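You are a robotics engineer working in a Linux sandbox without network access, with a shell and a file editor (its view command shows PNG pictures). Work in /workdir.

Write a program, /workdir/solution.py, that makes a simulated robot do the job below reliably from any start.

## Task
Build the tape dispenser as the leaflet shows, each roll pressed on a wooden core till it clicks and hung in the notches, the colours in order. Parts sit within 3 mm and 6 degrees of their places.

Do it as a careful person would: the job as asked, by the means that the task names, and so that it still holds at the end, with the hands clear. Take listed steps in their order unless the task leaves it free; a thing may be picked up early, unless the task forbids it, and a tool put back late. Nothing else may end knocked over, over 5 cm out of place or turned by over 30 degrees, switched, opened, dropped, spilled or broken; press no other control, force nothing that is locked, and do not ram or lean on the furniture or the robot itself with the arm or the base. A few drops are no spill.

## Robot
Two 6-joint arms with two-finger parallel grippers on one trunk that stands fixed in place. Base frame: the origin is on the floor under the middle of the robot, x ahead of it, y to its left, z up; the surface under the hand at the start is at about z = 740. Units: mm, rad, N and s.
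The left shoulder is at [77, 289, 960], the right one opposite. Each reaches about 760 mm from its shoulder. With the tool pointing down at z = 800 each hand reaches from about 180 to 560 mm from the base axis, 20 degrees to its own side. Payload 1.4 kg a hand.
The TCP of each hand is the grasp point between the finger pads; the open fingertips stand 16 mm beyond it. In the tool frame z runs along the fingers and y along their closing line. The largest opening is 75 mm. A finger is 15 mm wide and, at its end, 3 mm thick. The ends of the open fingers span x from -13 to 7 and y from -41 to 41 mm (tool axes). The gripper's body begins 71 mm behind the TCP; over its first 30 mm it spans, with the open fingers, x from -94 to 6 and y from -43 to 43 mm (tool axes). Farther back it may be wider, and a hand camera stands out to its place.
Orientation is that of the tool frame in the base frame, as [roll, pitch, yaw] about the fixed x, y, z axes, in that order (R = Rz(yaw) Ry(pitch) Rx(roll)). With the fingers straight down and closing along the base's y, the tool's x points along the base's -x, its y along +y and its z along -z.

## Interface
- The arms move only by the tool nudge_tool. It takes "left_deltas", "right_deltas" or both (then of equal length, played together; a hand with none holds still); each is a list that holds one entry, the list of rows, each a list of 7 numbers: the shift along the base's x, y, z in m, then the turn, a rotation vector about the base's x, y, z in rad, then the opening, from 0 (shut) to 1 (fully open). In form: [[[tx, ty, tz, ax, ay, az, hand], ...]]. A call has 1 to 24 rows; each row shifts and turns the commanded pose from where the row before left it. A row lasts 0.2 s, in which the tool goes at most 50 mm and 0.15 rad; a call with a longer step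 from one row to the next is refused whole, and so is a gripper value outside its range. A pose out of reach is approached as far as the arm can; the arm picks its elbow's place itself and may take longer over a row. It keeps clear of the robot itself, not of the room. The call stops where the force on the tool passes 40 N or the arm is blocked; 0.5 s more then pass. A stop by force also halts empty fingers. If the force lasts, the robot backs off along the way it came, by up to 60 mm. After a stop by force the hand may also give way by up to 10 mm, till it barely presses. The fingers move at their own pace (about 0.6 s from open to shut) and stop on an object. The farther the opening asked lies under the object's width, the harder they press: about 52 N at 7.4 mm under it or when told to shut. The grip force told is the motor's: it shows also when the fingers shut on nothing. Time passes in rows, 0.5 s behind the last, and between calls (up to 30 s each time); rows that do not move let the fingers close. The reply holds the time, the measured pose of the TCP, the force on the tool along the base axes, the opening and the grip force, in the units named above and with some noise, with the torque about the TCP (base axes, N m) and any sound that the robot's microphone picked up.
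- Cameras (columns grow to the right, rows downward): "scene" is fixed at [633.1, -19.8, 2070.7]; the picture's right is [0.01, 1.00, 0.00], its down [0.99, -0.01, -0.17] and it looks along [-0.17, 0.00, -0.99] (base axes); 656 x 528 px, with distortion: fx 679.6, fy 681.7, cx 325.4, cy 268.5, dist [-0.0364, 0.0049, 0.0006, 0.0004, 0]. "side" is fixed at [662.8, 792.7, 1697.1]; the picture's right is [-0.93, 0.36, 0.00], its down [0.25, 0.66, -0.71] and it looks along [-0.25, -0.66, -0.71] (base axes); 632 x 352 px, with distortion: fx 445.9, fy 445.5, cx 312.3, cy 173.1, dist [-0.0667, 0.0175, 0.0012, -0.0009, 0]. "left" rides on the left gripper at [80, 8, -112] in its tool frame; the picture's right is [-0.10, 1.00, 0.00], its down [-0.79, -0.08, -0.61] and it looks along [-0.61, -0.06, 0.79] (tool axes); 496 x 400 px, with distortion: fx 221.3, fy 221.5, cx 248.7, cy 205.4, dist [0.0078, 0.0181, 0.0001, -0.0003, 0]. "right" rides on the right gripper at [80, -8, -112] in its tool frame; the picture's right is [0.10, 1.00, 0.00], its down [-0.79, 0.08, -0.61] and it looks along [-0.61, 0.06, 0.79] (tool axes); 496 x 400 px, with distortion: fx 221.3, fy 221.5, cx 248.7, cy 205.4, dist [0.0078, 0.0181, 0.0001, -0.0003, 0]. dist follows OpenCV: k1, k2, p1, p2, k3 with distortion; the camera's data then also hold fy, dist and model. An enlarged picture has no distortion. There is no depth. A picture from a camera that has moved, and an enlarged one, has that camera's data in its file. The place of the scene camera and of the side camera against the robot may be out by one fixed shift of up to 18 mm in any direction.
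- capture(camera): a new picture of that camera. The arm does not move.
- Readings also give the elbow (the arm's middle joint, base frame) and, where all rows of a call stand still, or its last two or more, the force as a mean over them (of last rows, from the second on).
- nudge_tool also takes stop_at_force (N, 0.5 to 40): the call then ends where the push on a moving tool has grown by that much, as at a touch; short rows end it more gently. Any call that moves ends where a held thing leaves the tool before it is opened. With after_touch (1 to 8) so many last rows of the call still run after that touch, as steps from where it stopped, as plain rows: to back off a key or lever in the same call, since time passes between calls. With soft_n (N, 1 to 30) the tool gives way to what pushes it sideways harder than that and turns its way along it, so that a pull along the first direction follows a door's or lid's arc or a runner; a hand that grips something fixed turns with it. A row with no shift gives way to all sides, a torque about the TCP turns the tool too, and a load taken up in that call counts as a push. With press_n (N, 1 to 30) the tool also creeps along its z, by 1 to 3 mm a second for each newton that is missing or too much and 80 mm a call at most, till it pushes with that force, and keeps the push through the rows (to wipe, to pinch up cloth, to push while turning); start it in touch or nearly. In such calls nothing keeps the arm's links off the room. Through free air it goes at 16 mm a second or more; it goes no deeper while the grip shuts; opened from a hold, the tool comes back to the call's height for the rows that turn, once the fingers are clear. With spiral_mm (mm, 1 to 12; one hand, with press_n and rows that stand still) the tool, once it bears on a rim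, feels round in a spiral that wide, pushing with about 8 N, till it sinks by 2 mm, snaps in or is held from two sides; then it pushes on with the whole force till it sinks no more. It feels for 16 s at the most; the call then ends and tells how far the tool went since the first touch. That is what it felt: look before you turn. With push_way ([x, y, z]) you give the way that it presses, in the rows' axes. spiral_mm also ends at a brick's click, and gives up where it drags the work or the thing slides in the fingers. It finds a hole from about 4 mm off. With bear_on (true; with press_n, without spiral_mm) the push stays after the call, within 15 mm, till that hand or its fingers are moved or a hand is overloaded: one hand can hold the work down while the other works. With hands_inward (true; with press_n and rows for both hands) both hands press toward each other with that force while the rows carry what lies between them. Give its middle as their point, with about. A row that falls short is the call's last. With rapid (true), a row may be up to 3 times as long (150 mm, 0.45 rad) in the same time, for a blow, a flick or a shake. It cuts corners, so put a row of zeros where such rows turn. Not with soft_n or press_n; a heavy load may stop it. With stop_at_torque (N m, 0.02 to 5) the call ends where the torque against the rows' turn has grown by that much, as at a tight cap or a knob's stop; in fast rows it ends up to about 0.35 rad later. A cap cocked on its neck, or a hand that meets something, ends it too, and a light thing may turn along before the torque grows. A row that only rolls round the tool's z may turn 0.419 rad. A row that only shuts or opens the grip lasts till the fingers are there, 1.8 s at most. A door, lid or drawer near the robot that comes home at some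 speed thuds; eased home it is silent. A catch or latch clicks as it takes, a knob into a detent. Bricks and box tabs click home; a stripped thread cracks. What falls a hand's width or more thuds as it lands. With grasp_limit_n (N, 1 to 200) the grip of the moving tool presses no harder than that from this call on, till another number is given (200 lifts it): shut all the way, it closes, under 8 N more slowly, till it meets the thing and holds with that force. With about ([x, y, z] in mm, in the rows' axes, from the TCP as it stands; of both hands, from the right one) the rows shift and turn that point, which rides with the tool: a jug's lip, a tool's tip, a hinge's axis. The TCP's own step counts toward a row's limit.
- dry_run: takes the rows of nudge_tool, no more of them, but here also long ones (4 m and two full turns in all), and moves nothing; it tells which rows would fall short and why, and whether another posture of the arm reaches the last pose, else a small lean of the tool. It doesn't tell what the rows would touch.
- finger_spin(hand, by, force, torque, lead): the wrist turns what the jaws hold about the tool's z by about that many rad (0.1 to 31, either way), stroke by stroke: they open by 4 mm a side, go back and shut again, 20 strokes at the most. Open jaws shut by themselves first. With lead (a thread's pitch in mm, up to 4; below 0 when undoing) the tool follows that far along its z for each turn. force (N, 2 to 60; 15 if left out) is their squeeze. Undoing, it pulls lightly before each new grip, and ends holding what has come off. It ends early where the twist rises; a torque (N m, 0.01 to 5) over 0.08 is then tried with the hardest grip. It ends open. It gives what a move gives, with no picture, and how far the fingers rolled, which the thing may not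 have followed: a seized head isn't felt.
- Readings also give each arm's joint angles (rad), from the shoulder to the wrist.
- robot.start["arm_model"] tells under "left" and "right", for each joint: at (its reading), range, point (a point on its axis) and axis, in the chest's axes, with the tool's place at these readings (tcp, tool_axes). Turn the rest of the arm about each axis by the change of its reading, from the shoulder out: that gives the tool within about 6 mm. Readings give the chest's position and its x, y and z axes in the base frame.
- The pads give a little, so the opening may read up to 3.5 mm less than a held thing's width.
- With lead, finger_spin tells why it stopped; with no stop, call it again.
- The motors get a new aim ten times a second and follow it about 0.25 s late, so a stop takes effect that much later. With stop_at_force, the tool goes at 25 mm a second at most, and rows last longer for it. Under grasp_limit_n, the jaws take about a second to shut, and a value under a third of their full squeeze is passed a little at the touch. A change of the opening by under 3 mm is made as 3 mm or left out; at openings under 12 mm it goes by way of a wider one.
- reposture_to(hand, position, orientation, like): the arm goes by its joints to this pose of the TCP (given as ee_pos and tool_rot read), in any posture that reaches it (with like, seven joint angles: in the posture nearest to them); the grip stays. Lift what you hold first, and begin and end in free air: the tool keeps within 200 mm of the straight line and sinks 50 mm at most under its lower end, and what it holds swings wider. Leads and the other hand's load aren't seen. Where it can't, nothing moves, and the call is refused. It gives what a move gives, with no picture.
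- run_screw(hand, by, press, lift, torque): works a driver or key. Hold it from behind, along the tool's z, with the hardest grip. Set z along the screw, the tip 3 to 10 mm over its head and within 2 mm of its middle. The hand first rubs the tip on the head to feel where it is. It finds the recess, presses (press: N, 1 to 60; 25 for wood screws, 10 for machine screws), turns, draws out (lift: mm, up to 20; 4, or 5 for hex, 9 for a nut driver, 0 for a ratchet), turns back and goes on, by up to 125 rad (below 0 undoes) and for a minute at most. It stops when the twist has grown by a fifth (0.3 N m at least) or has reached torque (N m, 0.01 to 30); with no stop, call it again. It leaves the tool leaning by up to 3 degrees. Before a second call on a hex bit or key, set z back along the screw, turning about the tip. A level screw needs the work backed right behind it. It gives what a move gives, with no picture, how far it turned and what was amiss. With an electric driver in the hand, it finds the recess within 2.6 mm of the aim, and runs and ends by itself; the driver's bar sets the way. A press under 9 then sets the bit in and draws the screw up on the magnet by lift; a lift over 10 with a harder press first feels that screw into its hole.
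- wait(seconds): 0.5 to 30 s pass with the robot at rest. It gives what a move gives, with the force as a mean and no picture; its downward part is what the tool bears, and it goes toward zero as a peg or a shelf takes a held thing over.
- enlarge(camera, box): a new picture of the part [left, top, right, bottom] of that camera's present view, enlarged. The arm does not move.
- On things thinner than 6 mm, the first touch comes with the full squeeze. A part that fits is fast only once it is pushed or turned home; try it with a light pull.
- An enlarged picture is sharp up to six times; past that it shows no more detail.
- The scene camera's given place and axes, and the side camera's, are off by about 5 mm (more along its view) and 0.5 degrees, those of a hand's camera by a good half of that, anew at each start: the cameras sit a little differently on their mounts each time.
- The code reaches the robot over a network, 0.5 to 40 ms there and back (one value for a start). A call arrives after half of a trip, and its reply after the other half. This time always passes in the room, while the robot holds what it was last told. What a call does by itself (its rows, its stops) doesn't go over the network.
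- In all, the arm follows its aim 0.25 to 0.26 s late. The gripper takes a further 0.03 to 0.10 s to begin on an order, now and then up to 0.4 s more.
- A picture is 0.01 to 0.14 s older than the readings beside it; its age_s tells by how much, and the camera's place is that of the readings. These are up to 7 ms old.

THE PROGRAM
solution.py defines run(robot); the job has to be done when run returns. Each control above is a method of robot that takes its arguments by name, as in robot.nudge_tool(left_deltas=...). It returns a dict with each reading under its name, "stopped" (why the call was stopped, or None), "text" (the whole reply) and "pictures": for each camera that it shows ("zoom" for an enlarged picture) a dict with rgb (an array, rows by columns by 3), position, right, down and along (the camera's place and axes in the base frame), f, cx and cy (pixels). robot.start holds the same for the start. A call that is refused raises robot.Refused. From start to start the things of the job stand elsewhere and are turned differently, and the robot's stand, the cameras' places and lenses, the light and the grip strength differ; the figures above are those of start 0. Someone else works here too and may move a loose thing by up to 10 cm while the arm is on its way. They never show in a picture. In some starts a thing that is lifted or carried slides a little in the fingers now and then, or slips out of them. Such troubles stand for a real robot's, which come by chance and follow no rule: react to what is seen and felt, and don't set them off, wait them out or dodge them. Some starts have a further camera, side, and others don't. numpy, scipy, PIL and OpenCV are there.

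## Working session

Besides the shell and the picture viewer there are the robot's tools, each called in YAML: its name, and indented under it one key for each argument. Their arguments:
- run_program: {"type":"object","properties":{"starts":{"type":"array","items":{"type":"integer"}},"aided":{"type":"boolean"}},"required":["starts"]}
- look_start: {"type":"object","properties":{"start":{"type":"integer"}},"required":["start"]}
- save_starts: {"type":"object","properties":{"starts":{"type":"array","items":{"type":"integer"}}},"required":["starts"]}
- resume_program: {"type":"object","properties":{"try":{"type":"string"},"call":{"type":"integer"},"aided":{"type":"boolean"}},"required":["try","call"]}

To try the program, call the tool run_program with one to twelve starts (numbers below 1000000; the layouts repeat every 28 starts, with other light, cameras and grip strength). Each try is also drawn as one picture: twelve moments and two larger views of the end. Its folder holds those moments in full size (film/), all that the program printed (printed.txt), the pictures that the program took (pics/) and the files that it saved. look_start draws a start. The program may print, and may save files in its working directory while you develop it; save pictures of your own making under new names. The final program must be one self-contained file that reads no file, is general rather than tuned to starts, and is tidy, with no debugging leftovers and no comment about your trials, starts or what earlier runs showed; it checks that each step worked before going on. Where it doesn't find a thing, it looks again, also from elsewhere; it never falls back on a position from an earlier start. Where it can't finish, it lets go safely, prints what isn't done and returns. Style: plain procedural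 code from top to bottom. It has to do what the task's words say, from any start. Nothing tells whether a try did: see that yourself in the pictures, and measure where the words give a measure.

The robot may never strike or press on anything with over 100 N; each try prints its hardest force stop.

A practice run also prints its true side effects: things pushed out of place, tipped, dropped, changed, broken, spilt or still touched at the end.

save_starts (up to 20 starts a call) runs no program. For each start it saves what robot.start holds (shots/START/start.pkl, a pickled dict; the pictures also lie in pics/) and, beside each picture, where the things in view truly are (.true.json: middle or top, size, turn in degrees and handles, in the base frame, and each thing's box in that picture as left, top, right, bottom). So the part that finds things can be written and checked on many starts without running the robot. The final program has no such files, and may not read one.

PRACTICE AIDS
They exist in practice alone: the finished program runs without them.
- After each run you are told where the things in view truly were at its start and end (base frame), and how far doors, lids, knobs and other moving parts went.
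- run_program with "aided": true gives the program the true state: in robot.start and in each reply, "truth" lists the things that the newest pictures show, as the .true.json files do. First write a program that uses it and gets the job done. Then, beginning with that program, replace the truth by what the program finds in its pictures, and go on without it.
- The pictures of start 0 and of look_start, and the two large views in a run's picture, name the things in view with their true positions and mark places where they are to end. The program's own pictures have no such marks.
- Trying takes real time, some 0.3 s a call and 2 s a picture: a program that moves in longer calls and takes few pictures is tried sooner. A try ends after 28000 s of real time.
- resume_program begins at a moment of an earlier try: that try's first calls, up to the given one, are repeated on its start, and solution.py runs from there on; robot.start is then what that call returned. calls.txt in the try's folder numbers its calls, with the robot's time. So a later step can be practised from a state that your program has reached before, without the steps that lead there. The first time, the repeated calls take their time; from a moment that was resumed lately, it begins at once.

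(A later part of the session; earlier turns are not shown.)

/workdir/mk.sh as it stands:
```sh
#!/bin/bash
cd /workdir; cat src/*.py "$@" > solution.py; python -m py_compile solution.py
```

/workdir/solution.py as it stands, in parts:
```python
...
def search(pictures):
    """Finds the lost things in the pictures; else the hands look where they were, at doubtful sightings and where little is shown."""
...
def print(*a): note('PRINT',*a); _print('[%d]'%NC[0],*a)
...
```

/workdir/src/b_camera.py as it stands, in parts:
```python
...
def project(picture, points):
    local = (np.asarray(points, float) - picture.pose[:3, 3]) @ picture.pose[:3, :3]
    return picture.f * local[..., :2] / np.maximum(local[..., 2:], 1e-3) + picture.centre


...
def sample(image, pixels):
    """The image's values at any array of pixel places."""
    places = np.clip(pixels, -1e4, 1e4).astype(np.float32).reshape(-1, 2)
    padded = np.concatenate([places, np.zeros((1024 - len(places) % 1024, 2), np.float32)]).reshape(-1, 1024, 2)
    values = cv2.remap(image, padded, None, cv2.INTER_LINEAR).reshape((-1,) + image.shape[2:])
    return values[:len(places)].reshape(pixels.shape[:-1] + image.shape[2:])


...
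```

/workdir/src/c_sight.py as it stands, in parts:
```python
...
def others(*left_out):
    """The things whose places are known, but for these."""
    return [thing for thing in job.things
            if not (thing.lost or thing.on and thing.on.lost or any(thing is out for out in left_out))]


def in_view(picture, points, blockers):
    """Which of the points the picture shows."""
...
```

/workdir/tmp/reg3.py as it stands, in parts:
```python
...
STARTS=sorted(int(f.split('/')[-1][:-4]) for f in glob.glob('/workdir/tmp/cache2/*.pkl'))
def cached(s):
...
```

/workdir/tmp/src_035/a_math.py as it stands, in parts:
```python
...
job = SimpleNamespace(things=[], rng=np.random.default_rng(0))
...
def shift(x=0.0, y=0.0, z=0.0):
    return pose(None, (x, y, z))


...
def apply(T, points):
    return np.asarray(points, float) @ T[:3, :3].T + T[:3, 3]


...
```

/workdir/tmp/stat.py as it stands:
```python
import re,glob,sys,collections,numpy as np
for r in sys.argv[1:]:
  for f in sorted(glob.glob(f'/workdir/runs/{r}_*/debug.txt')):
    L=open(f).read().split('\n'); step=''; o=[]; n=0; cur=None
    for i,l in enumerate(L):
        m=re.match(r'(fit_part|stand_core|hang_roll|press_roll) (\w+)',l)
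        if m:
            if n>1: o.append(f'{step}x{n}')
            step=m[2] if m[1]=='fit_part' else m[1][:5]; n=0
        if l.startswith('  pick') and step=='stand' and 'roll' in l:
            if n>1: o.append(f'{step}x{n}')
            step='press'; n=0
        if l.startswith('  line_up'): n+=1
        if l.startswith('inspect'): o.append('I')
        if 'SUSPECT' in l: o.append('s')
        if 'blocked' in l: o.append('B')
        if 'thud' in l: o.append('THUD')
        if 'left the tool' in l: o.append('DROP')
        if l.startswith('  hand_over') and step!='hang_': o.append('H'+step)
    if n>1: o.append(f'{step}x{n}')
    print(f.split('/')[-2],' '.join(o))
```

run_program:
  starts: [1008,409,412,414,418,422,432,434,440,447,451,456]
  aided: true

```text
start 1008: the program ran to its end; ended at 973 s after 562 calls; force stops 0; side effects: none; picture: runs/042_start1008/film.png
truly, at the start (base frame, mm): dispenser base middle [426.0, -74.0, 748.0], turned -136.0 degrees; notched cheek middle [624.0, 107.0, 772.0], turned -135.0 degrees; notched cheek middle [598.0, 82.0, 772.0], turned -135.0 degrees; notched cheek middle [573.0, 57.0, 772.0], turned -135.0 degrees; notched cheek middle [547.0, 31.0, 772.0], turned -135.0 degrees; notched cheek middle [522.0, 6.0, 772.0], turned -135.0 degrees; combed rail middle [484.0, 124.0, 757.0], turned -135.0 degrees; wooden core middle [302.0, 24.0, 754.0], turned 118.0 degrees; wooden core middle [271.0, -331.0, 754.0], turned -2.0 degrees; wooden core middle [377.0, 44.0, 754.0], turned 98.0 degrees; wooden core middle [377.0, 135.0, 754.0], turned 51.0 degrees; red tape roll middle [368.0, -408.0, 747.0], turned 143.0 degrees; yellow tape roll middle [230.0, -55.0, 747.0], turned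 105.0 degrees; green tape roll middle [205.0, -292.0, 747.0], turned -139.0 degrees; blue tape roll middle [187.0, -154.0, 747.0], turned -127.0 degrees; leaflet middle [558.0, -211.0, 873.0], turned -136.0 degrees
truly, at the end (base frame, mm): dispenser base middle [425.0, -74.0, 748.0], turned -137.0 degrees; notched cheek middle [467.0, -34.0, 774.0], turned -137.0 degrees; notched cheek middle [446.0, -54.0, 774.0], turned -137.0 degrees; notched cheek middle [425.0, -74.0, 774.0], turned -137.0 degrees; notched cheek middle [404.0, -94.0, 774.0], turned -137.0 degrees; notched cheek middle [383.0, -114.0, 774.0], turned -137.0 degrees; combed rail middle [403.0, -50.0, 786.0], turned -136.0 degrees; wooden core middle [465.0, -54.0, 786.0], turned 133.0 degrees; wooden core middle [422.0, -93.0, 786.0], turned 134.0 degrees; wooden core middle [444.0, -73.0, 786.0], turned -46.0 degrees; wooden core middle [402.0, -112.0, 786.0], turned -46.0 degrees; red tape roll middle [465.0, -54.0, 786.0], turned -47.0 degrees; yellow tape roll middle [444.0, -73.0, 786.0], turned -46.0 degrees; green tape roll middle [422.0, -93.0, 786.0], turned 134.0 degrees; blue tape roll middle [402.0, -112.0, 786.0], turned 134.0 degrees; pink paper block middle [162.0, -404.0, 755.0], turned -136.0 degrees
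[562] the dispenser is built

start 409: the program ran to its end; ended at 1045 s after 619 calls; force stops 0; side effects: none; picture: runs/042_start409/film.png
truly, at the start (base frame, mm): dispenser base middle [401.0, -71.0, 748.0], turned -36.0 degrees; notched cheek middle [694.0, 37.0, 772.0], turned -135.0 degrees; notched cheek middle [669.0, 11.0, 772.0], turned -135.0 degrees; notched cheek middle [643.0, -14.0, 772.0], turned -135.0 degrees; notched cheek middle [618.0, -40.0, 772.0], turned -135.0 degrees; notched cheek middle [593.0, -65.0, 772.0], turned -135.0 degrees; combed rail middle [555.0, 53.0, 757.0], turned -135.0 degrees; wooden core middle [424.0, -285.0, 761.0], turned -135.0 degrees; wooden core middle [252.0, -386.0, 754.0], turned -59.0 degrees; wooden core middle [319.0, -158.0, 754.0], turned 158.0 degrees; wooden core middle [319.0, -288.0, 761.0], turned -135.0 degrees; red tape roll middle [404.0, -465.0, 747.0], turned -98.0 degrees; yellow tape roll middle [514.0, -157.0, 747.0], turned -36.0 degrees; green tape roll middle [195.0, -292.0, 747.0], turned -143.0 degrees; blue tape roll middle [453.0, 38.0, 747.0], turned 21.0 degrees; leaflet middle [623.0, -283.0, 873.0], turned -135.0 degrees
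truly, at the end (base frame, mm): dispenser base middle [433.0, -98.0, 748.0], turned -136.0 degrees; notched cheek middle [475.0, -57.0, 775.0], turned -136.0 degrees; notched cheek middle [454.0, -77.0, 775.0], turned -136.0 degrees; notched cheek middle [433.0, -97.0, 774.0], turned -136.0 degrees; notched cheek middle [413.0, -118.0, 774.0], turned -136.0 degrees; notched cheek middle [392.0, -138.0, 775.0], turned -136.0 degrees; combed rail middle [410.0, -74.0, 786.0], turned -136.0 degrees; wooden core middle [473.0, -75.0, 786.0], turned -45.0 degrees; wooden core middle [411.0, -136.0, 786.0], turned -45.0 degrees; wooden core middle [431.0, -116.0, 786.0], turned -45.0 degrees; wooden core middle [452.0, -96.0, 786.0], turned 135.0 degrees; red tape roll middle [473.0, -75.0, 786.0], turned -45.0 degrees; yellow tape roll middle [452.0, -96.0, 786.0], turned 134.0 degrees; green tape roll middle [431.0, -116.0, 786.0], turned 135.0 degrees; blue tape roll middle [411.0, -136.0, 786.0], turned -45.0 degrees; green paper block middle [163.0, -522.0, 755.0], turned -136.0 degrees
[56] mishap: the base is not where it was
[619] the dispenser is built

start 412: the program ran to its end; ended at 992 s after 586 calls; force stops 0; side effects: none; picture: runs/042_start412/film.png
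truly, at the start (base frame, mm): dispenser base middle [457.0, -109.0, 748.0], turned -134.0 degrees; notched cheek middle [659.0, 72.0, 772.0], turned -135.0 degrees; notched cheek middle [634.0, 47.0, 772.0], turned -135.0 degrees; notched cheek middle [608.0, 21.0, 772.0], turned -135.0 degrees; notched cheek middle [583.0, -4.0, 772.0], turned -135.0 degrees; notched cheek middle [557.0, -30.0, 772.0], turned -135.0 degrees; combed rail middle [520.0, 88.0, 757.0], turned -135.0 degrees; wooden core middle [237.0, -161.0, 754.0], turned 78.0 degrees; wooden core middle [334.0, -303.0, 761.0], turned -135.0 degrees; wooden core middle [327.0, -147.0, 754.0], turned -143.0 degrees; wooden core middle [284.0, -252.0, 761.0], turned -135.0 degrees; red tape roll middle [298.0, -396.0, 747.0], turned 84.0 degrees; yellow tape roll middle [291.0, -73.0, 747.0], turned -86.0 degrees; green tape roll middle [192.0, -248.0, 747.0], turned -105.0 degrees; blue tape roll middle [393.0, -29.0, 747.0], turned 115.0 degrees; leaflet middle [587.0, -248.0, 873.0], turned -135.0 degrees
truly, at the end (base frame, mm): dispenser base middle [456.0, -108.0, 748.0], turned -134.0 degrees; notched cheek middle [496.0, -66.0, 774.0], turned -134.0 degrees; notched cheek middle [476.0, -87.0, 774.0], turned -134.0 degrees; notched cheek middle [456.0, -108.0, 774.0], turned -134.0 degrees; notched cheek middle [436.0, -129.0, 774.0], turned -134.0 degrees; notched cheek middle [416.0, -150.0, 774.0], turned -134.0 degrees; combed rail middle [432.0, -85.0, 786.0], turned -134.0 degrees; wooden core middle [454.0, -126.0, 786.0], turned -44.0 degrees; wooden core middle [475.0, -106.0, 786.0], turned 136.0 degrees; wooden core middle [434.0, -148.0, 786.0], turned -45.0 degrees; wooden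 core middle [495.0, -85.0, 786.0], turned 136.0 degrees; red tape roll middle [495.0, -85.0, 786.0], turned -44.0 degrees; yellow tape roll middle [475.0, -106.0, 786.0], turned 136.0 degrees; green tape roll middle [454.0, -126.0, 786.0], turned 136.0 degrees; blue tape roll middle [434.0, -148.0, 786.0], turned -45.0 degrees; green paper block middle [128.0, -486.0, 755.0], turned -136.0 degrees
[296] mishap: the yellow roll is not where it was
[586] the dispenser is built

start 414: the program ran to its end; ended at 975 s after 571 calls; force stops 0; side effects: none; picture: runs/042_start414/film.png
truly, at the start (base frame, mm): dispenser base middle [495.0, -49.0, 748.0], turned 129.0 degrees; notched cheek middle [694.0, 107.0, 772.0], turned -135.0 degrees; notched cheek middle [669.0, 82.0, 772.0], turned -135.0 degrees; notched cheek middle [643.0, 57.0, 772.0], turned -135.0 degrees; notched cheek middle [618.0, 31.0, 772.0], turned -135.0 degrees; notched cheek middle [593.0, 6.0, 772.0], turned -135.0 degrees; combed rail middle [555.0, 124.0, 757.0], turned -135.0 degrees; wooden core middle [424.0, -214.0, 761.0], turned -135.0 degrees; wooden core middle [370.0, -268.0, 761.0], turned -135.0 degrees; wooden core middle [344.0, 2.0, 754.0], turned -1.0 degrees; wooden core middle [340.0, -94.0, 754.0], turned -36.0 degrees; red tape roll middle [334.0, -364.0, 747.0], turned -12.0 degrees; yellow tape roll middle [513.0, 188.0, 747.0], turned 114.0 degrees; green tape roll middle [188.0, -218.0, 747.0], turned -157.0 degrees; blue tape roll middle [265.0, -73.0, 747.0], turned -142.0 degrees; leaflet middle [623.0, -213.0, 873.0], turned -135.0 degrees
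truly, at the end (base frame, mm): dispenser base middle [471.0, -50.0, 748.0], turned -135.0 degrees; notched cheek middle [512.0, -10.0, 774.0], turned -135.0 degrees; notched cheek middle [491.0, -30.0, 774.0], turned -135.0 degrees; notched cheek middle [471.0, -50.0, 774.0], turned -136.0 degrees; notched cheek middle [450.0, -71.0, 774.0], turned -135.0 degrees; notched cheek middle [430.0, -91.0, 774.0], turned -136.0 degrees; combed rail middle [448.0, -27.0, 786.0], turned -135.0 degrees; wooden core middle [510.0, -29.0, 786.0], turned 135.0 degrees; wooden core middle [489.0, -49.0, 786.0], turned -45.0 degrees; wooden core middle [469.0, -69.0, 786.0], turned 134.0 degrees; wooden core middle [448.0, -89.0, 786.0], turned 134.0 degrees; red tape roll middle [510.0, -29.0, 786.0], turned -45.0 degrees; yellow tape roll middle [489.0, -49.0, 786.0], turned 135.0 degrees; green tape roll middle [469.0, -69.0, 786.0], turned 134.0 degrees; blue tape roll middle [448.0, -89.0, 786.0], turned -46.0 degrees; green paper block middle [163.0, -451.0, 755.0], turned -136.0 degrees
[571] the dispenser is built

start 418: the program ran to its end; ended at 1111 s after 621 calls; force stops 0; side effects: none; picture: runs/042_start418/film.png
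truly, at the start (base frame, mm): dispenser base middle [448.0, -19.0, 748.0], turned -40.0 degrees; notched cheek middle [659.0, 143.0, 772.0], turned -135.0 degrees; notched cheek middle [634.0, 117.0, 772.0], turned -135.0 degrees; notched cheek middle [608.0, 92.0, 772.0], turned -135.0 degrees; notched cheek middle [583.0, 66.0, 772.0], turned -135.0 degrees; notched cheek middle [557.0, 41.0, 772.0], turned -135.0 degrees; combed rail middle [520.0, 159.0, 757.0], turned -135.0 degrees; wooden core middle [404.0, 133.0, 754.0], turned -130.0 degrees; wooden core middle [244.0, -218.0, 754.0], turned 104.0 degrees; wooden core middle [425.0, -129.0, 754.0], turned -148.0 degrees; wooden core middle [275.0, -127.0, 754.0], turned 158.0 degrees; red tape roll middle [285.0, -284.0, 747.0], turned -122.0 degrees; yellow tape roll middle [306.0, -60.0, 747.0], turned -132.0 degrees; green tape roll middle [331.0, -357.0, 747.0], turned -167.0 degrees; blue tape roll middle [269.0, 2.0, 747.0], turned -123.0 degrees; leaflet middle [587.0, -177.0, 873.0], turned -135.0 degrees
truly, at the end (base frame, mm): dispenser base middle [427.0, -4.0, 748.0], turned -135.0 degrees; notched cheek middle [468.0, 37.0, 774.0], turned -135.0 degrees; notched cheek middle [448.0, 16.0, 774.0], turned -135.0 degrees; notched cheek middle [427.0, -3.0, 774.0], turned -136.0 degrees; notched cheek middle [406.0, -24.0, 774.0], turned -135.0 degrees; notched cheek middle [386.0, -44.0, 774.0], turned -135.0 degrees; combed rail middle [404.0, 20.0, 786.0], turned -136.0 degrees; wooden core middle [404.0, -43.0, 786.0], turned -45.0 degrees; wooden core middle [446.0, -2.0, 786.0], turned -46.0 degrees; wooden core middle [466.0, 18.0, 786.0], turned 135.0 degrees; wooden core middle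 [424.0, -22.0, 786.0], turned 134.0 degrees; red tape roll middle [466.0, 18.0, 786.0], turned 135.0 degrees; yellow tape roll middle [446.0, -2.0, 786.0], turned 134.0 degrees; green tape roll middle [424.0, -22.0, 786.0], turned 134.0 degrees; blue tape roll middle [404.0, -43.0, 786.0], turned 135.0 degrees; leaflet middle [107.0, -658.0, 873.0], turned -135.0 degrees
[621] the dispenser is built

start 422: the program ran to its end; ended at 1003 s after 567 calls; force stops 0; side effects: none; picture: runs/042_start422/film.png
truly, at the start (base frame, mm): dispenser base middle [486.0, -37.0, 748.0], turned -66.0 degrees; notched cheek middle [694.0, 107.0, 772.0], turned -135.0 degrees; notched cheek middle [669.0, 82.0, 772.0], turned -135.0 degrees; notched cheek middle [643.0, 57.0, 772.0], turned -135.0 degrees; notched cheek middle [618.0, 31.0, 772.0], turned -135.0 degrees; notched cheek middle [593.0, 6.0, 772.0], turned -135.0 degrees; combed rail middle [555.0, 124.0, 757.0], turned -135.0 degrees; wooden core middle [424.0, -214.0, 761.0], turned -135.0 degrees; wooden core middle [370.0, -268.0, 761.0], turned -135.0 degrees; wooden core middle [383.0, -123.0, 756.0], turned 85.0 degrees; wooden core middle [364.0, -399.0, 754.0], turned -12.0 degrees; red tape roll middle [287.0, -319.0, 747.0], turned -106.0 degrees; yellow tape roll middle [344.0, 24.0, 747.0], turned 73.0 degrees; green tape roll middle [224.0, -220.0, 747.0], turned -119.0 degrees; blue tape roll middle [299.0, -101.0, 747.0], turned -139.0 degrees; leaflet middle [623.0, -213.0, 873.0], turned -135.0 degrees
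truly, at the end (base frame, mm): dispenser base middle [473.0, -49.0, 748.0], turned -135.0 degrees; notched cheek middle [514.0, -8.0, 774.0], turned -135.0 degrees; notched cheek middle [493.0, -28.0, 774.0], turned -136.0 degrees; notched cheek middle [473.0, -49.0, 774.0], turned -135.0 degrees; notched cheek middle [452.0, -69.0, 774.0], turned -136.0 degrees; notched cheek middle [432.0, -89.0, 774.0], turned -135.0 degrees; combed rail middle [450.0, -25.0, 786.0], turned -135.0 degrees; wooden core middle [512.0, -28.0, 786.0], turned 135.0 degrees; wooden core middle [491.0, -47.0, 786.0], turned 135.0 degrees; wooden core middle [471.0, -68.0, 786.0], turned -46.0 degrees; wooden core middle [450.0, -88.0, 786.0], turned -45.0 degrees; red tape roll middle [512.0, -28.0, 786.0], turned 135.0 degrees; yellow tape roll middle [491.0, -47.0, 786.0], turned -45.0 degrees; green tape roll middle [471.0, -68.0, 786.0], turned 134.0 degrees; blue tape roll middle [450.0, -88.0, 786.0], turned -45.0 degrees; green paper block middle [163.0, -451.0, 755.0], turned -136.0 degrees
[367] mishap: the core is not where it was
[567] the dispenser is built

start 432: the program ran to its end; ended at 1243 s after 723 calls; force stops 0; side effects: none; picture: runs/042_start432/film.png
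truly, at the start (base frame, mm): dispenser base middle [525.0, -12.0, 748.0], turned 43.0 degrees; notched cheek middle [565.0, 267.0, 772.0], turned -90.0 degrees; notched cheek middle [565.0, 231.0, 772.0], turned -90.0 degrees; notched cheek middle [565.0, 195.0, 772.0], turned -90.0 degrees; notched cheek middle [565.0, 159.0, 772.0], turned -90.0 degrees; notched cheek middle [565.0, 123.0, 772.0], turned -90.0 degrees; combed rail middle [455.0, 180.0, 757.0], turned -90.0 degrees; wooden core middle [393.0, -204.0, 754.0], turned 115.0 degrees; wooden core middle [706.0, -286.0, 754.0], turned -172.0 degrees; wooden core middle [529.0, -152.0, 761.0], turned -90.0 degrees; wooden core middle [380.0, -35.0, 754.0], turned 22.0 degrees; red tape roll middle [772.0, -339.0, 747.0], turned -87.0 degrees; yellow tape roll middle [385.0, 57.0, 747.0], turned 108.0 degrees; green tape roll middle [554.0, -335.0, 747.0], turned -96.0 degrees; blue tape roll middle [465.0, -145.0, 747.0], turned -89.0 degrees; front cover middle [447.0, -504.0, 755.0], turned -89.0 degrees
truly, at the end (base frame, mm): dispenser base middle [500.0, 0.0, 748.0], turned -90.0 degrees; notched cheek middle [501.0, 58.0, 774.0], turned -90.0 degrees; notched cheek middle [501.0, 29.0, 774.0], turned -90.0 degrees; notched cheek middle [501.0, 0.0, 774.0], turned -90.0 degrees; notched cheek middle [500.0, -28.0, 775.0], turned -90.0 degrees; notched cheek middle [500.0, -57.0, 774.0], turned -90.0 degrees; combed rail middle [468.0, 1.0, 786.0], turned -90.0 degrees; wooden core middle [512.0, -15.0, 786.0], turned -1.0 degrees; wooden core middle [512.0, -43.0, 786.0], turned -179.0 degrees; wooden core middle [512.0, 44.0, 786.0], turned 0.0 degrees; wooden core middle [512.0, 14.0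, 786.0], turned 1.0 degrees; red tape roll middle [512.0, 44.0, 786.0], turned 0.0 degrees; yellow tape roll middle [512.0, 14.0, 786.0], turned -179.0 degrees; green tape roll middle [512.0, -15.0, 786.0], turned 179.0 degrees; blue tape roll middle [512.0, -43.0, 786.0], turned 1.0 degrees; front cover middle [447.0, -504.0, 755.0], turned -89.0 degrees
[723] the dispenser is built

start 434: the program ran to its end; ended at 1065 s after 607 calls; force stops 0; side effects: none; picture: runs/042_start434/film.png
truly, at the start (base frame, mm): dispenser base middle [469.0, -54.0, 748.0], turned -7.0 degrees; notched cheek middle [694.0, 107.0, 772.0], turned -135.0 degrees; notched cheek middle [669.0, 82.0, 772.0], turned -135.0 degrees; notched cheek middle [643.0, 57.0, 772.0], turned -135.0 degrees; notched cheek middle [618.0, 31.0, 772.0], turned -135.0 degrees; notched cheek middle [593.0, 6.0, 772.0], turned -135.0 degrees; combed rail middle [555.0, 124.0, 757.0], turned -135.0 degrees; wooden core middle [272.0, -75.0, 754.0], turned 31.0 degrees; wooden core middle [318.0, -16.0, 754.0], turned 30.0 degrees; wooden core middle [435.0, -374.0, 754.0], turned 12.0 degrees; wooden core middle [355.0, -303.0, 756.0], turned 153.0 degrees; red tape roll middle [282.0, -342.0, 747.0], turned 128.0 degrees; yellow tape roll middle [407.0, 86.0, 747.0], turned -33.0 degrees; green tape roll middle [201.0, -206.0, 747.0], turned -118.0 degrees; blue tape roll middle [265.0, -159.0, 747.0], turned -128.0 degrees; pink paper block middle [232.0, -404.0, 755.0], turned -136.0 degrees
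truly, at the end (base frame, mm): dispenser base middle [460.0, -61.0, 748.0], turned -135.0 degrees; notched cheek middle [501.0, -20.0, 774.0], turned -135.0 degrees; notched cheek middle [480.0, -40.0, 774.0], turned -135.0 degrees; notched cheek middle [460.0, -61.0, 774.0], turned -135.0 degrees; notched cheek middle [440.0, -82.0, 774.0], turned -135.0 degrees; notched cheek middle [420.0, -102.0, 774.0], turned -135.0 degrees; combed rail middle [437.0, -38.0, 786.0], turned -134.0 degrees; wooden core middle [499.0, -39.0, 786.0], turned 135.0 degrees; wooden core middle [479.0, -59.0, 786.0], turned 136.0 degrees; wooden core middle [438.0, -100.0, 786.0], turned -45.0 degrees; wooden core middle [458.0, -81.0, 786.0], turned -44.0 degrees; red tape roll middle [499.0, -39.0, 786.0], turned -45.0 degrees; yellow tape roll middle [479.0, -59.0, 786.0], turned 136.0 degrees; green tape roll middle [458.0, -81.0, 786.0], turned 136.0 degrees; blue tape roll middle [438.0, -100.0, 786.0], turned 135.0 degrees; pink paper block middle [232.0, -404.0, 755.0], turned -136.0 degrees
[607] the dispenser is built

start 440: the program ran to its end; ended at 926 s after 521 calls; force stops 0; side effects: none; picture: runs/042_start440/film.png
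truly, at the start (base frame, mm): dispenser base middle [457.0, -109.0, 748.0], turned -134.0 degrees; notched cheek middle [659.0, 72.0, 772.0], turned -135.0 degrees; notched cheek middle [634.0, 47.0, 772.0], turned -135.0 degrees; notched cheek middle [608.0, 21.0, 772.0], turned -135.0 degrees; notched cheek middle [583.0, -4.0, 772.0], turned -135.0 degrees; notched cheek middle [557.0, -30.0, 772.0], turned -135.0 degrees; combed rail middle [520.0, 88.0, 757.0], turned -135.0 degrees; wooden core middle [237.0, -161.0, 754.0], turned 78.0 degrees; wooden core middle [334.0, -303.0, 761.0], turned -135.0 degrees; wooden core middle [327.0, -147.0, 754.0], turned -143.0 degrees; wooden core middle [284.0, -252.0, 761.0], turned -135.0 degrees; red tape roll middle [298.0, -396.0, 747.0], turned 84.0 degrees; yellow tape roll middle [291.0, -73.0, 747.0], turned -86.0 degrees; green tape roll middle [192.0, -248.0, 747.0], turned -105.0 degrees; blue tape roll middle [393.0, -29.0, 747.0], turned 115.0 degrees; leaflet middle [587.0, -248.0, 873.0], turned -135.0 degrees
truly, at the end (base frame, mm): dispenser base middle [456.0, -108.0, 748.0], turned -134.0 degrees; notched cheek middle [496.0, -66.0, 774.0], turned -134.0 degrees; notched cheek middle [476.0, -87.0, 774.0], turned -134.0 degrees; notched cheek middle [455.0, -107.0, 774.0], turned -134.0 degrees; notched cheek middle [436.0, -128.0, 775.0], turned -134.0 degrees; notched cheek middle [416.0, -150.0, 775.0], turned -134.0 degrees; combed rail middle [432.0, -85.0, 786.0], turned -133.0 degrees; wooden core middle [455.0, -126.0, 786.0], turned -43.0 degrees; wooden core middle [474.0, -106.0, 786.0], turned 136.0 degrees; wooden core middle [434.0, -148.0, 786.0], turned 141.0 degrees; wooden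 core middle [494.0, -84.0, 786.0], turned 136.0 degrees; red tape roll middle [494.0, -84.0, 786.0], turned -44.0 degrees; yellow tape roll middle [474.0, -106.0, 786.0], turned 136.0 degrees; green tape roll middle [455.0, -126.0, 786.0], turned 137.0 degrees; blue tape roll middle [434.0, -148.0, 786.0], turned -42.0 degrees; green paper block middle [128.0, -486.0, 755.0], turned -136.0 degrees
[521] the dispenser is built

start 447: the program ran to its end; ended at 1017 s after 566 calls; force stops 0; side effects: none; picture: runs/042_start447/film.png
truly, at the start (base frame, mm): dispenser base middle [363.0, 171.0, 748.0], turned -84.0 degrees; notched cheek middle [365.0, 467.0, 772.0], turned -90.0 degrees; notched cheek middle [365.0, 431.0, 772.0], turned -90.0 degrees; notched cheek middle [365.0, 395.0, 772.0], turned -90.0 degrees; notched cheek middle [365.0, 359.0, 772.0], turned -90.0 degrees; notched cheek middle [365.0, 323.0, 772.0], turned -90.0 degrees; combed rail middle [255.0, 380.0, 757.0], turned -90.0 degrees; wooden core middle [419.0, -122.0, 754.0], turned 54.0 degrees; wooden core middle [323.0, -108.0, 754.0], turned -2.0 degrees; wooden core middle [186.0, 56.0, 754.0], turned -42.0 degrees; wooden core middle [329.0, -28.0, 761.0], turned -90.0 degrees; red tape roll middle [541.0, -101.0, 747.0], turned -37.0 degrees; yellow tape roll middle [244.0, 252.0, 747.0], turned 117.0 degrees; green tape roll middle [261.0, -12.0, 747.0], turned 68.0 degrees; blue tape roll middle [226.0, 154.0, 747.0], turned -27.0 degrees; leaflet middle [541.0, 190.0, 873.0], turned -90.0 degrees
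truly, at the end (base frame, mm): dispenser base middle [363.0, 171.0, 748.0], turned -84.0 degrees; notched cheek middle [357.0, 229.0, 774.0], turned -84.0 degrees; notched cheek middle [360.0, 200.0, 774.0], turned -84.0 degrees; notched cheek middle [363.0, 171.0, 774.0], turned -84.0 degrees; notched cheek middle [366.0, 142.0, 774.0], turned -83.0 degrees; notched cheek middle [369.0, 114.0, 775.0], turned -84.0 degrees; combed rail middle [330.0, 168.0, 786.0], turned -84.0 degrees; wooden core middle [377.0, 158.0, 786.0], turned 6.0 degrees; wooden core middle [374.0, 186.0, 786.0], turned 6.0 degrees; wooden core middle [380.0, 130.0, 786.0], turned 6.0 degrees; wooden core middle [371.0, 214.0, 786.0], turned 7.0 degrees; red tape roll middle [371.0, 214.0, 786.0], turned 7.0 degrees; yellow tape roll middle [374.0, 186.0, 786.0], turned 6.0 degrees; green tape roll middle [377.0, 158.0, 786.0], turned -174.0 degrees; blue tape roll middle [380.0, 130.0, 786.0], turned -174.0 degrees; thumb nut middle [215.0, -464.0, 747.0], turned -90.0 degrees
[296] mishap: the yellow roll is not where it was
[566] the dispenser is built

start 451: the program ran to its end; ended at 980 s after 575 calls; force stops 0; side effects: none; picture: runs/042_start451/film.png
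truly, at the start (base frame, mm): dispenser base middle [497.0, -149.0, 748.0], turned -138.0 degrees; notched cheek middle [694.0, 37.0, 772.0], turned -135.0 degrees; notched cheek middle [669.0, 12.0, 772.0], turned -135.0 degrees; notched cheek middle [643.0, -14.0, 772.0], turned -135.0 degrees; notched cheek middle [618.0, -39.0, 772.0], turned -135.0 degrees; notched cheek middle [593.0, -65.0, 772.0], turned -135.0 degrees; combed rail middle [555.0, 53.0, 757.0], turned -135.0 degrees; wooden core middle [430.0, -453.0, 754.0], turned 8.0 degrees; wooden core middle [278.0, -150.0, 754.0], turned -42.0 degrees; wooden core middle [358.0, -129.0, 754.0], turned -78.0 degrees; wooden core middle [298.0, -82.0, 754.0], turned 162.0 degrees; red tape roll middle [302.0, -416.0, 747.0], turned 3.0 degrees; yellow tape roll middle [423.0, -20.0, 747.0], turned -98.0 degrees; green tape roll middle [262.0, -330.0, 747.0], turned -160.0 degrees; blue tape roll middle [221.0, -208.0, 747.0], turned -115.0 degrees; leaflet middle [623.0, -283.0, 873.0], turned -135.0 degrees
truly, at the end (base frame, mm): dispenser base middle [475.0, -142.0, 748.0], turned -135.0 degrees; notched cheek middle [516.0, -101.0, 774.0], turned -135.0 degrees; notched cheek middle [495.0, -121.0, 774.0], turned -135.0 degrees; notched cheek middle [475.0, -141.0, 774.0], turned -135.0 degrees; notched cheek middle [454.0, -162.0, 775.0], turned -136.0 degrees; notched cheek middle [433.0, -182.0, 774.0], turned -135.0 degrees; combed rail middle [451.0, -118.0, 786.0], turned -135.0 degrees; wooden core middle [452.0, -181.0, 786.0], turned -45.0 degrees; wooden core middle [494.0, -140.0, 786.0], turned 136.0 degrees; wooden core middle [473.0, -160.0, 786.0], turned 135.0 degrees;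 wooden core middle [514.0, -119.0, 786.0], turned -45.0 degrees; red tape roll middle [514.0, -119.0, 786.0], turned -45.0 degrees; yellow tape roll middle [494.0, -140.0, 786.0], turned 136.0 degrees; green tape roll middle [473.0, -160.0, 786.0], turned 135.0 degrees; blue tape roll middle [452.0, -181.0, 786.0], turned 135.0 degrees; green paper block middle [163.0, -521.0, 755.0], turned -136.0 degrees
[575] the dispenser is built

start 456: the program ran to its end; ended at 1008 s after 570 calls; force stops 0; side effects: none; picture: runs/042_start456/film.png
truly, at the start (base frame, mm): dispenser base middle [483.0, -88.0, 748.0], turned -135.0 degrees; notched cheek middle [694.0, 107.0, 772.0], turned -135.0 degrees; notched cheek middle [669.0, 82.0, 772.0], turned -135.0 degrees; notched cheek middle [643.0, 57.0, 772.0], turned -135.0 degrees; notched cheek middle [618.0, 31.0, 772.0], turned -135.0 degrees; notched cheek middle [593.0, 6.0, 772.0], turned -135.0 degrees; combed rail middle [555.0, 124.0, 757.0], turned -135.0 degrees; wooden core middle [340.0, -24.0, 754.0], turned -115.0 degrees; wooden core middle [386.0, 49.0, 754.0], turned -137.0 degrees; wooden core middle [286.0, -200.0, 756.0], turned 146.0 degrees; wooden core middle [467.0, 26.0, 754.0], turned 35.0 degrees; red tape roll middle [321.0, -359.0, 747.0], turned -178.0 degrees; yellow tape roll middle [438.0, 97.0, 747.0], turned 161.0 degrees; green tape roll middle [206.0, -249.0, 747.0], turned -131.0 degrees; blue tape roll middle [281.0, -66.0, 747.0], turned -112.0 degrees; pink paper block middle [232.0, -404.0, 755.0], turned -136.0 degrees
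truly, at the end (base frame, mm): dispenser base middle [483.0, -88.0, 748.0], turned -135.0 degrees; notched cheek middle [524.0, -47.0, 774.0], turned -135.0 degrees; notched cheek middle [504.0, -68.0, 774.0], turned -135.0 degrees; notched cheek middle [483.0, -88.0, 774.0], turned -135.0 degrees; notched cheek middle [463.0, -108.0, 775.0], turned -135.0 degrees; notched cheek middle [442.0, -129.0, 774.0], turned -135.0 degrees; combed rail middle [460.0, -65.0, 786.0], turned -135.0 degrees; wooden core middle [523.0, -66.0, 786.0], turned 136.0 degrees; wooden core middle [502.0, -87.0, 786.0], turned -45.0 degrees; wooden core middle [460.0, -127.0, 786.0], turned 135.0 degrees; wooden core middle [482.0, -107.0, 786.0], turned -45.0 degrees; red tape roll middle [523.0, -66.0, 786.0], turned 136.0 degrees; yellow tape roll middle [502.0, -87.0, 786.0], turned -45.0 degrees; green tape roll middle [482.0, -107.0, 786.0], turned -45.0 degrees; blue tape roll middle [460.0, -127.0, 786.0], turned 135.0 degrees; green paper block middle [163.0, -451.0, 755.0], turned -136.0 degrees
[570] the dispenser is built
```

```bash
cd /workdir; cp -r src tmp/src_042; cd tmp; cat > order.py <<'E'
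exec(open('reg3.py').read())
best={}
for s in STARTS:
    if s==1008 or (s%28 in best and best[s%28][0]>1.2): continue
    T,P,true,th=cached(s)
    u,v=np.meshgrid(np.arange(-210,210,1.5),np.arange(300,0,-1.5)); X=apply(true@shift(y=2),np.stack([u,v*146/301,v*263/301],-1).reshape(-1,3))
    cell=X[((u>70)&(v<95)).ravel()]
    for p in T+P+[job.scene]:
        q=in_view(p,cell,others()).mean()**3*np.sqrt(cv2.contourArea(cv2.convexHull(project(p,cell).astype('f4')))/(140*95))
        if q>best.get(s%28,(0,))[0]:
            u2,v2=np.meshgrid(np.arange(60,215,.7),np.arange(105,0,-.7)); Y=apply(true@shift(y=2),np.stack([u2,v2*146/301,v2*263/301],-1).reshape(-1,3))
            best[s%28]=q,np.clip(sample(p.rgb,project(p,Y)).reshape(u2.shape+(3,))[...,::-1],0,255).astype('u1').copy()
ims=[]
for k in range(28):
    im=best[k][1] if k in best else np.zeros_like(next(iter(best.values()))[1]); cv2.putText(im,str(k),(2,20),0,.7,(255,0,255),2); ims.append(im)
cv2.imwrite('a.png',np.vstack([np.hstack(ims[i:i+7]) for i in range(0,28,7)]))
E
python order.py
```

```text
(no output)
```

View /workdir/tmp/a.png

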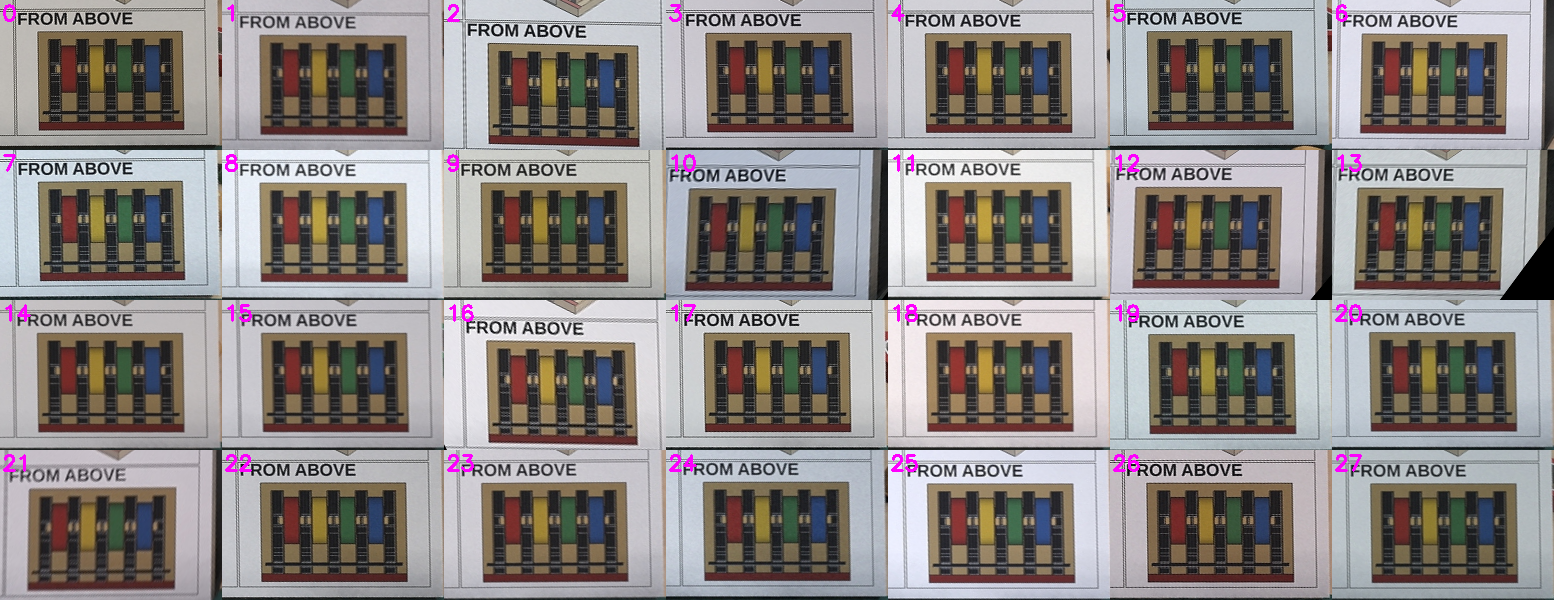

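```bash
cd /workdir; ./mk.sh; python - <<'E'
import ast,re,collections
src=open('solution.py').read(); t=ast.parse(src)
loads=collections.Counter(n.id for n in ast.walk(t) if isinstance(n,ast.Name) and isinstance(n.ctx,ast.Load))
top=[n.name for n in t.body if isinstance(n,(ast.FunctionDef,ast.ClassDef))]+[x.id for n in t.body if isinstance(n,ast.Assign) for tg in n.targets for x in ast.walk(tg) if isinstance(x,ast.Name)]+[a.asname or a.name for n in t.body if isinstance(n,(ast.Import,ast.ImportFrom)) for a in n.names]
print('unused',[n for n in top if not loads[n]],'dupes',[n for n,c in collections.Counter(top).items() if c>1])
for f in ast.walk(t):
    if isinstance(f,ast.FunctionDef):
        L={n.id for n in ast.walk(f) if isinstance(n,ast.Name) and isinstance(n.ctx,ast.Load)}
        S={n.id for n in ast.walk(f) if isinstance(n,ast.Name) and isinstance(n.ctx,ast.Store)}|{a.arg for a in f.args.args}
        if S-L-{'_'}: print(f.name,'unused locals',S-L-{'_'})
        sh=S&set(top)
        if sh: print(f.name,'shadows',sh)
attrs=collections.Counter(n.attr for n in ast.walk(t) if isinstance(n,ast.Attribute) and isinstance(n.ctx,ast.Load))
sets={n.attr for n in ast.walk(t) if isinstance(n,ast.Attribute) and isinstance(n.ctx,ast.Store)}|{k.arg for n in ast.walk(t) if isinstance(n,ast.Call) and getattr(n.func,'id','')=='SimpleNamespace' for k in n.keywords}
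print('attrs never read',[a for a in sets if a and not attrs[a]])
L=src.split('\n'); print(len(L),'lines; >120:',sum(len(l)>120 for l in L),'>130:',sum(len(l)>130 for l in L),'max',max(map(len,L)))
print([l for l in L if re.search(r'open\(|print\(|pickle|truth|start \d|trial\b.*#',l)])
# default args never overridden
calls=collections.defaultdict(list)
for n in ast.walk(t):
    if isinstance(n,ast.Call) and isinstance(n.func,ast.Name): calls[n.func.id].append(n)
for f in t.body:
    if isinstance(f,ast.FunctionDef):
        A=[a.arg for a in f.args.args]
        for i in range(len(A)-len(f.args.defaults),len(A)):
            if calls[f.name] and not any(len(c.args)>i or any(isinstance(x,ast.Starred) for x in c.args) or any(k.arg==A[i] for k in c.keywords) for c in calls[f.name]): print('default never passed',f.name,A[i])
E
sed -n 60,152p src/a_math.py; grep -n "^# ---" solution.py; python tmp/stat.py 042 | tail -30
```

```text
unused ['run'] dupes []
lever shadows {'offset'}
grid_lines shadows {'offset'}
grid_guesses shadows {'pick'}
find_mat shadows {'rim'}
hides shadows {'leave'}
candidates shadows {'level'}
line_up unused locals {'attempt'}
attrs never read ['shrink']
2296 lines; >120: 45 >130: 9 max 142
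["            print('mishap:', trouble)", "            print('mishap:', trouble)", "        print('nothing is built:', trouble)", "    print('not done: ' + ', '.join(step[0] for step in open_steps()) if open_steps() else 'the dispenser is built')"]
default never passed arm_solids opening
default never passed level z
default never passed tumbled_poses count

def inverse(T):
    return pose(T[:3, :3].T, -T[:3, :3].T @ T[:3, 3])


def apply(T, points):
    return np.asarray(points, float) @ T[:3, :3].T + T[:3, 3]


def twist(T, x):
    """T shifted by x[:3] and turned about its own origin by x[3:], both in the outer axes."""
    return pose(turn(x[3:]) @ T[:3, :3], T[:3, 3] + x[:3])


def gap(T, origin):
    """The twist that leads from origin to T."""
    return np.r_[T[:3, 3] - origin[:3, 3], Rotation.from_matrix(T[:3, :3] @ origin[:3, :3].T).as_rotvec()]


def lever(offset):
    """What a small twist at one point comes to at a point that far from it."""
    J = np.eye(6)
    J[:3, 3:] = np.cross(np.eye(3), offset).T
    return J


def between(first, last, step, step_angle=0.1):
    """Poses along the straight way from first (left out) to last."""
    x = gap(last, first)
    count = int(max(np.linalg.norm(x[:3]) / step, np.linalg.norm(x[3:]) / step_angle)) + 1
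    return [twist(first, x * k / count) for k in range(1, count + 1)]


def pointing(yaw, tilt=0.0):
    """Tool axes with the fingers down, then leant forward by tilt; the camera is on the side away from yaw."""
    return rz(yaw) @ ry(-tilt) @ np.diag([-1.0, 1.0, -1.0])


# ---------------------------------------------------------------- kinematics

JOINT_LOW = np.array([-2.58, -1.53, 0.04, -1.535, 0.04, -2.059])
JOINT_HIGH = np.array([3.01, 2.05, 3.05, 1.535, 3.10, 2.059])
UPPER_ARM, FOREARM, FOREARM_BEND = 264.0, np.hypot(60.0, 245.0), np.arctan2(60.0, 245.0)
STRAIGHT = FOREARM_BEND + 0.12


def chain(side, q):
    """The tool's pose in the base frame, with a point on each joint's axis and these axes."""
    R0 = rz(-side * q[0])
    R1, R2, R3 = (R0 @ ry(angle) for angle in np.cumsum(q[1:4]))
    R4 = R3 @ rx(-side * q[4])
    R5 = R4 @ ry(q[5])
    points = np.cumsum([(60, 300 * side, 960), 20 * R0[:, 0], UPPER_ARM * R1[:, 2], R2 @ (-60, 0, 245),
                        74 * R3[:, 2], (0, 0, 0)], axis=0)
    axes = np.array([(0, 0, -side), R0[:, 1], R0[:, 1], R0[:, 1], -side * R3[:, 0], R4[:, 1]])
    return pose(R5 @ rx(side * np.pi / 2), points[5] + R5 @ (44, -166.3 * side, 0)), points, axes


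def jacobian(points, axes, at):
    return np.vstack([np.cross(axes, at - points).T, axes.T])


def joints_for(side, T):
    """The joint angles for a tool pose in the base frame, or None where the arm is too short."""
    wrist = T[:3, 3] - T[:3, :3] @ (44, 0, 166.3) - (60, 300 * side, 960)
    azimuth = np.arctan2(wrist[1], wrist[0])
    R = rz(-azimuth) @ T[:3, :3]
    swing, pitch = np.arccos(np.clip(-side * R[1, 2], -1, 1)), np.arctan2(R[0, 2], R[2, 2]) % (2 * np.pi)
    out, up = np.hypot(wrist[0], wrist[1]) - 20 - 74 * np.sin(pitch), wrist[2] - 74 * np.cos(pitch)
    cosine = (out ** 2 + up ** 2 - UPPER_ARM ** 2 - FOREARM ** 2) / (2 * UPPER_ARM * FOREARM)
    if abs(cosine) > 1:
        return None
    bend = np.arccos(cosine)
    shoulder = np.arctan2(out, up) - np.arctan2(FOREARM * np.sin(bend), UPPER_ARM + FOREARM * cosine)
    elbow = bend + FOREARM_BEND
    roll = (ry(pitch) @ rx(-side * swing)).T @ R @ rx(-side * np.pi / 2)
    return np.array([-side * azimuth, shoulder, elbow, pitch - shoulder - elbow, swing,
                     np.arctan2(roll[0, 2], roll[0, 0])])


def gravity_load(side, q):
    """The torque of the arm's own weight on each joint, N m."""
    tool, points, axes = chain(side, q)
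    masses = ((1, 1.47, points[1:3].mean(0)), (2, 0.98, points[2:4].mean(0)), (3, 0.8, points[4]),
              (5, 0.7, apply(tool, (-44, 0, -110))))
    load = np.zeros(6)
    for last, mass, centre in masses:
        moment = (centre - points[:last + 1]) * mass * 9.81e-3
        load[:last + 1] += axes[:last + 1, 1] * moment[:, 0] - axes[:last + 1, 0] * moment[:, 1]
    return load


23:# ---------------------------------------------------------------- poses
98:# ---------------------------------------------------------------- kinematics
152:# ---------------------------------------------------------------- pictures and the mat's grid
343:# ---------------------------------------------------------------- shapes of the parts
591:# ---------------------------------------------------------------- finding parts in pictures
759:# ---------------------------------------------------------------- the arms: what is read, and what is true
909:# ---------------------------------------------------------------- moving
1031:# ---------------------------------------------------------------- keeping clear
1240:# ---------------------------------------------------------------- where everything is
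1576:# ---------------------------------------------------------------- choosing hands and grips
1820:# ---------------------------------------------------------------- taking, handing over and setting down
2145:# ---------------------------------------------------------------- the job
042_start1008 s
042_start409 
042_start412 
042_start414 I hang_x2
042_start418 I standx2
042_start422 I railx2
042_start432 s I cheekx2 I hang_x2
042_start434 
042_start440 
042_start447 
042_start451 
042_start456 
```

```bash
cd /workdir; awk 'length>120 {print FILENAME":"FNR": "$0}' src/*.py | sed 's#src/##'
```

```text
b_camera.py:131:     found = max((grid_fit(lines, start, spread) for start in [guess] + (grid_guesses(lines, guess, spread) if unsure else [])),
c_shapes.py:115:     ribs = [block(xs, (-50.5, 50.5), (0, BASE_TOP)) for xs in np.r_[-75, np.c_[SLOTS - 6.3, SLOTS + 6.3].ravel(), 75].reshape(-1, 2)]
c_shapes.py:117:     return make_shape([block((-75, 75), (-50.5, 50.5), (0, SLOT_FLOOR)), *ribs, *bars], [edges[edges[:, 1] > -42.4], stripe],
c_shapes.py:155:     return make_shape([tray] + rail * loaded, [rim(rectangle(79, -11.9, 11.9, JIG_TOP), BRIGHT), outline(tray, WARM, 5)],
c_shapes.py:157:                       mat=np.r_[block(np.r_[-70:-20:12, 70:20:-12], (-26, 26), [JIG_TOP]), block((-90, 90), (-8, 8), [JIG_TOP])])
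c_shapes.py:207:     fingers = [[apply(lean, piece + (0, sign * FULL_OPENING / 2, 0)) for piece in FINGERS[sign].pieces] for sign in FINGERS]
c_sight.py:113:             steps, rows, J = np.arange(-3, 4) - shrink * samples.scale[:, None], np.arange(len(J)), np.c_[J, samples.scale]
c_sight.py:144:     tall = [thing for thing in others() if thing.shape.radius > 45 and apply(thing.pose, thing.shape.corners)[:, 2].max() > 25]
d_arm.py:16:                           drift=np.zeros(6), views=[], opening=FULL_OPENING, held=None, grip=None, in_hand=None, heard='',
d_arm.py:141:     arm.drift = np.linalg.solve(by_joint.T @ by_joint + 100 * np.eye(6), by_joint.T @ (gap(picture.tool, tool) * weights))
d_arm.py:209:     rows, scatter = np.c_[np.eye(6), np.diag(moving)][moved], (by_aim @ by_aim.T + np.diag(LAG_SCATTER ** 2))[moved][:, moved]
d_arm.py:241:     left = [length - way for way in np.arange(step, length - 4, step)] + [min(length, 4) * k for k in (0.9, 0.5, 0.2, 0)]
d_arm.py:258:     """Nudges the tool till a point of it is read near its place; the tolerance, along the goal's axes, widens as it goes."""
d_arm.py:368:                    > min(14, *(room + widening * strides(links, end) for end, room in ends)) for links in sweep(first, last))
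d_arm.py:432:     slip = max(slips, key=lambda slip: sum(mat_agreement(picture, slip) for picture in pictures[:5]) - 20 * slip[:2, 3].any())
e_find.py:106:         riders = [new_thing('', rider.shape, guess @ inverse(thing.pose) @ rider.pose) for rider in job.things if rider.on is thing]
e_find.py:147:             heights = np.maximum(heights, z * (distance(other, ground.reshape(-1, 3) + (0, 0, z - 1)) < 0).reshape(heights.shape))
e_find.py:173:     for count, doubt in ((80, (5, 5, 1.5, 0.08, 0.08, 0.15)), (15, (3, 3, 2, 0.1, 0.1, 0.08)), (5, (1, 1, 1, 0.05, 0.05, 0.03))):
e_find.py:174:         fits = [fit(new_thing('', thing.shape, found.pose), pictures, doubt, shift(*apply(found.pose, thing.shape.middle)), others())
e_find.py:176:         fits = [found for found in fits if room_for(apply(found.pose, thing.shape.skin), 0 * thing.shape.skin[:, 0], others()) > -4]
e_find.py:186:     return in_view(picture, spots, others()) & (sharpness > 0.6) & (sample(picture.rgb, project(picture, spots)).max(1) > 30)
e_find.py:257:     """Finds the lost things in the pictures; else the hands look where they were, at doubtful sightings and where little is shown."""
e_find.py:267:         doubtful = [points for points in find_lost(pictures) if np.linalg.norm(examined - points.mean(0), axis=1).min() > 20]
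e_find.py:294:         strength, expected = evidence(RACK, found.pose, pictures, blockers=others(rack) + [new_thing('', FULL_RACK, found.pose)])
e_find.py:297:     rack.pose = max((fit(new_thing('', FULL_RACK, rack.pose @ shift(along)), pictures, ON_TABLE * 2, blockers=others(rack))
e_find.py:323:     job.trunk.pose = flat(*(left + right)[:2] / 2, np.arctan2(*(left - right)[1::-1]) - np.pi / 2, -TABLE_HEIGHT) @ shift(-60)
f_plan.py:18:     return grips + [new_grip(ry(side * np.pi / 2) @ pointing(way * np.pi / 2, tilt), (side * (6 * abs(tilt) - 3), u, v / 2), v, 3 + tilt ** 2)
f_plan.py:32:     grips = [new_grip(pointing(0, tilt), (0, 0, 9.5 + 6 * abs(np.sin(tilt))), 30.6, 0.5 * tilt ** 2, 20) for tilt in TILTS]
f_plan.py:33:     return grips + [new_grip(pointing(0, tilt), (0, 0, 15), 30.6, 2, 20, 9) for tilt in np.radians((-110, -90, -70, 75, 90))]
f_plan.py:43:     return [new_grip(rx(side * np.pi / 2) @ pointing(0), (0, -side * clear, middle), width, cost, 16) for side in (1, -1)]
f_plan.py:54:     return [new_grip(pointing(way * np.pi / 2, tilt), (0, y, 8.7 + 5.5 * abs(tilt)), 45.4, (y / 30) ** 2 + tilt ** 2, 8.6)
f_plan.py:63:                                  (ROLLS.values(), rim_grips(0) + face_grips(7.5, 15, 12, 3), SPINS + [over @ spin for spin in SPINS]),
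f_plan.py:160:     options = [(goal.cost, goal.seat.pose @ goal.pose @ spin @ grip.tool, new_goal(goal.seat, goal.pose @ spin, goal.entry))
f_plan.py:213:     costs = [[grip.cost + plan_placing(arm, thing, grip, goals)[0] for grip in thing.shape.grips] for arm in (taker, giver)]
f_plan.py:217:             room = max(hands_apart((grip.tool, grip.release), (spin @ last.tool, last.opening)) for spin in thing.shape.turns[::4])
g_hands.py:14:     """Fits a resting thing, unless it is hidden, to a hand's picture; without the grid it also serves as the landmark."""
g_hands.py:20:             where = frame @ twist(np.eye(4), found.x * play ** 2 / (play ** 2 + shake ** 2)) @ inverse(frame) @ thing.pose
g_hands.py:57:     found = max((fit(thing, [picture], np.hypot(doubt, UNGUIDED / 2), tool) for doubt in (IN_FINGERS, SLID)), key=lambda found: found.score)
g_hands.py:250:     """Sets the held thing into its seat; where it catches, it is drawn back, then lifted and tried a little to the side.
g_hands.py:315:         put_in(thing, [goal for goal in thing.shape.stores if is_free(thing.shape, goal.seat.pose @ goal.pose, goal.seat)])
h_job.py:26:         total += min(plan_placing(arm, spool, grip, hanging_goals(x))[0] for arm in job.arms for grip in spool.shape.grips[-2:])
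h_job.py:33:     """Turns the base to face the robot, and shifts it as little as need be, if the hands cannot build it where it lies."""
h_job.py:64:     goals = [new_goal(job.jig, goal.pose, goal.entry, min(plan_pick(roll, onto(goal.pose))[0], 5)) for goal in CORE.stores
h_job.py:65:              if all(distance(thing, apply(job.jig.pose @ goal.pose, ring(22, 15))).min() > 4 for thing in others(job.jig))]
h_job.py:66:     core = min(job.cores, key=lambda core: 0 if holder_of(core) else min(plan_pick(core, goals)[0], 20 + plan_pick(core, [])[0]))
```

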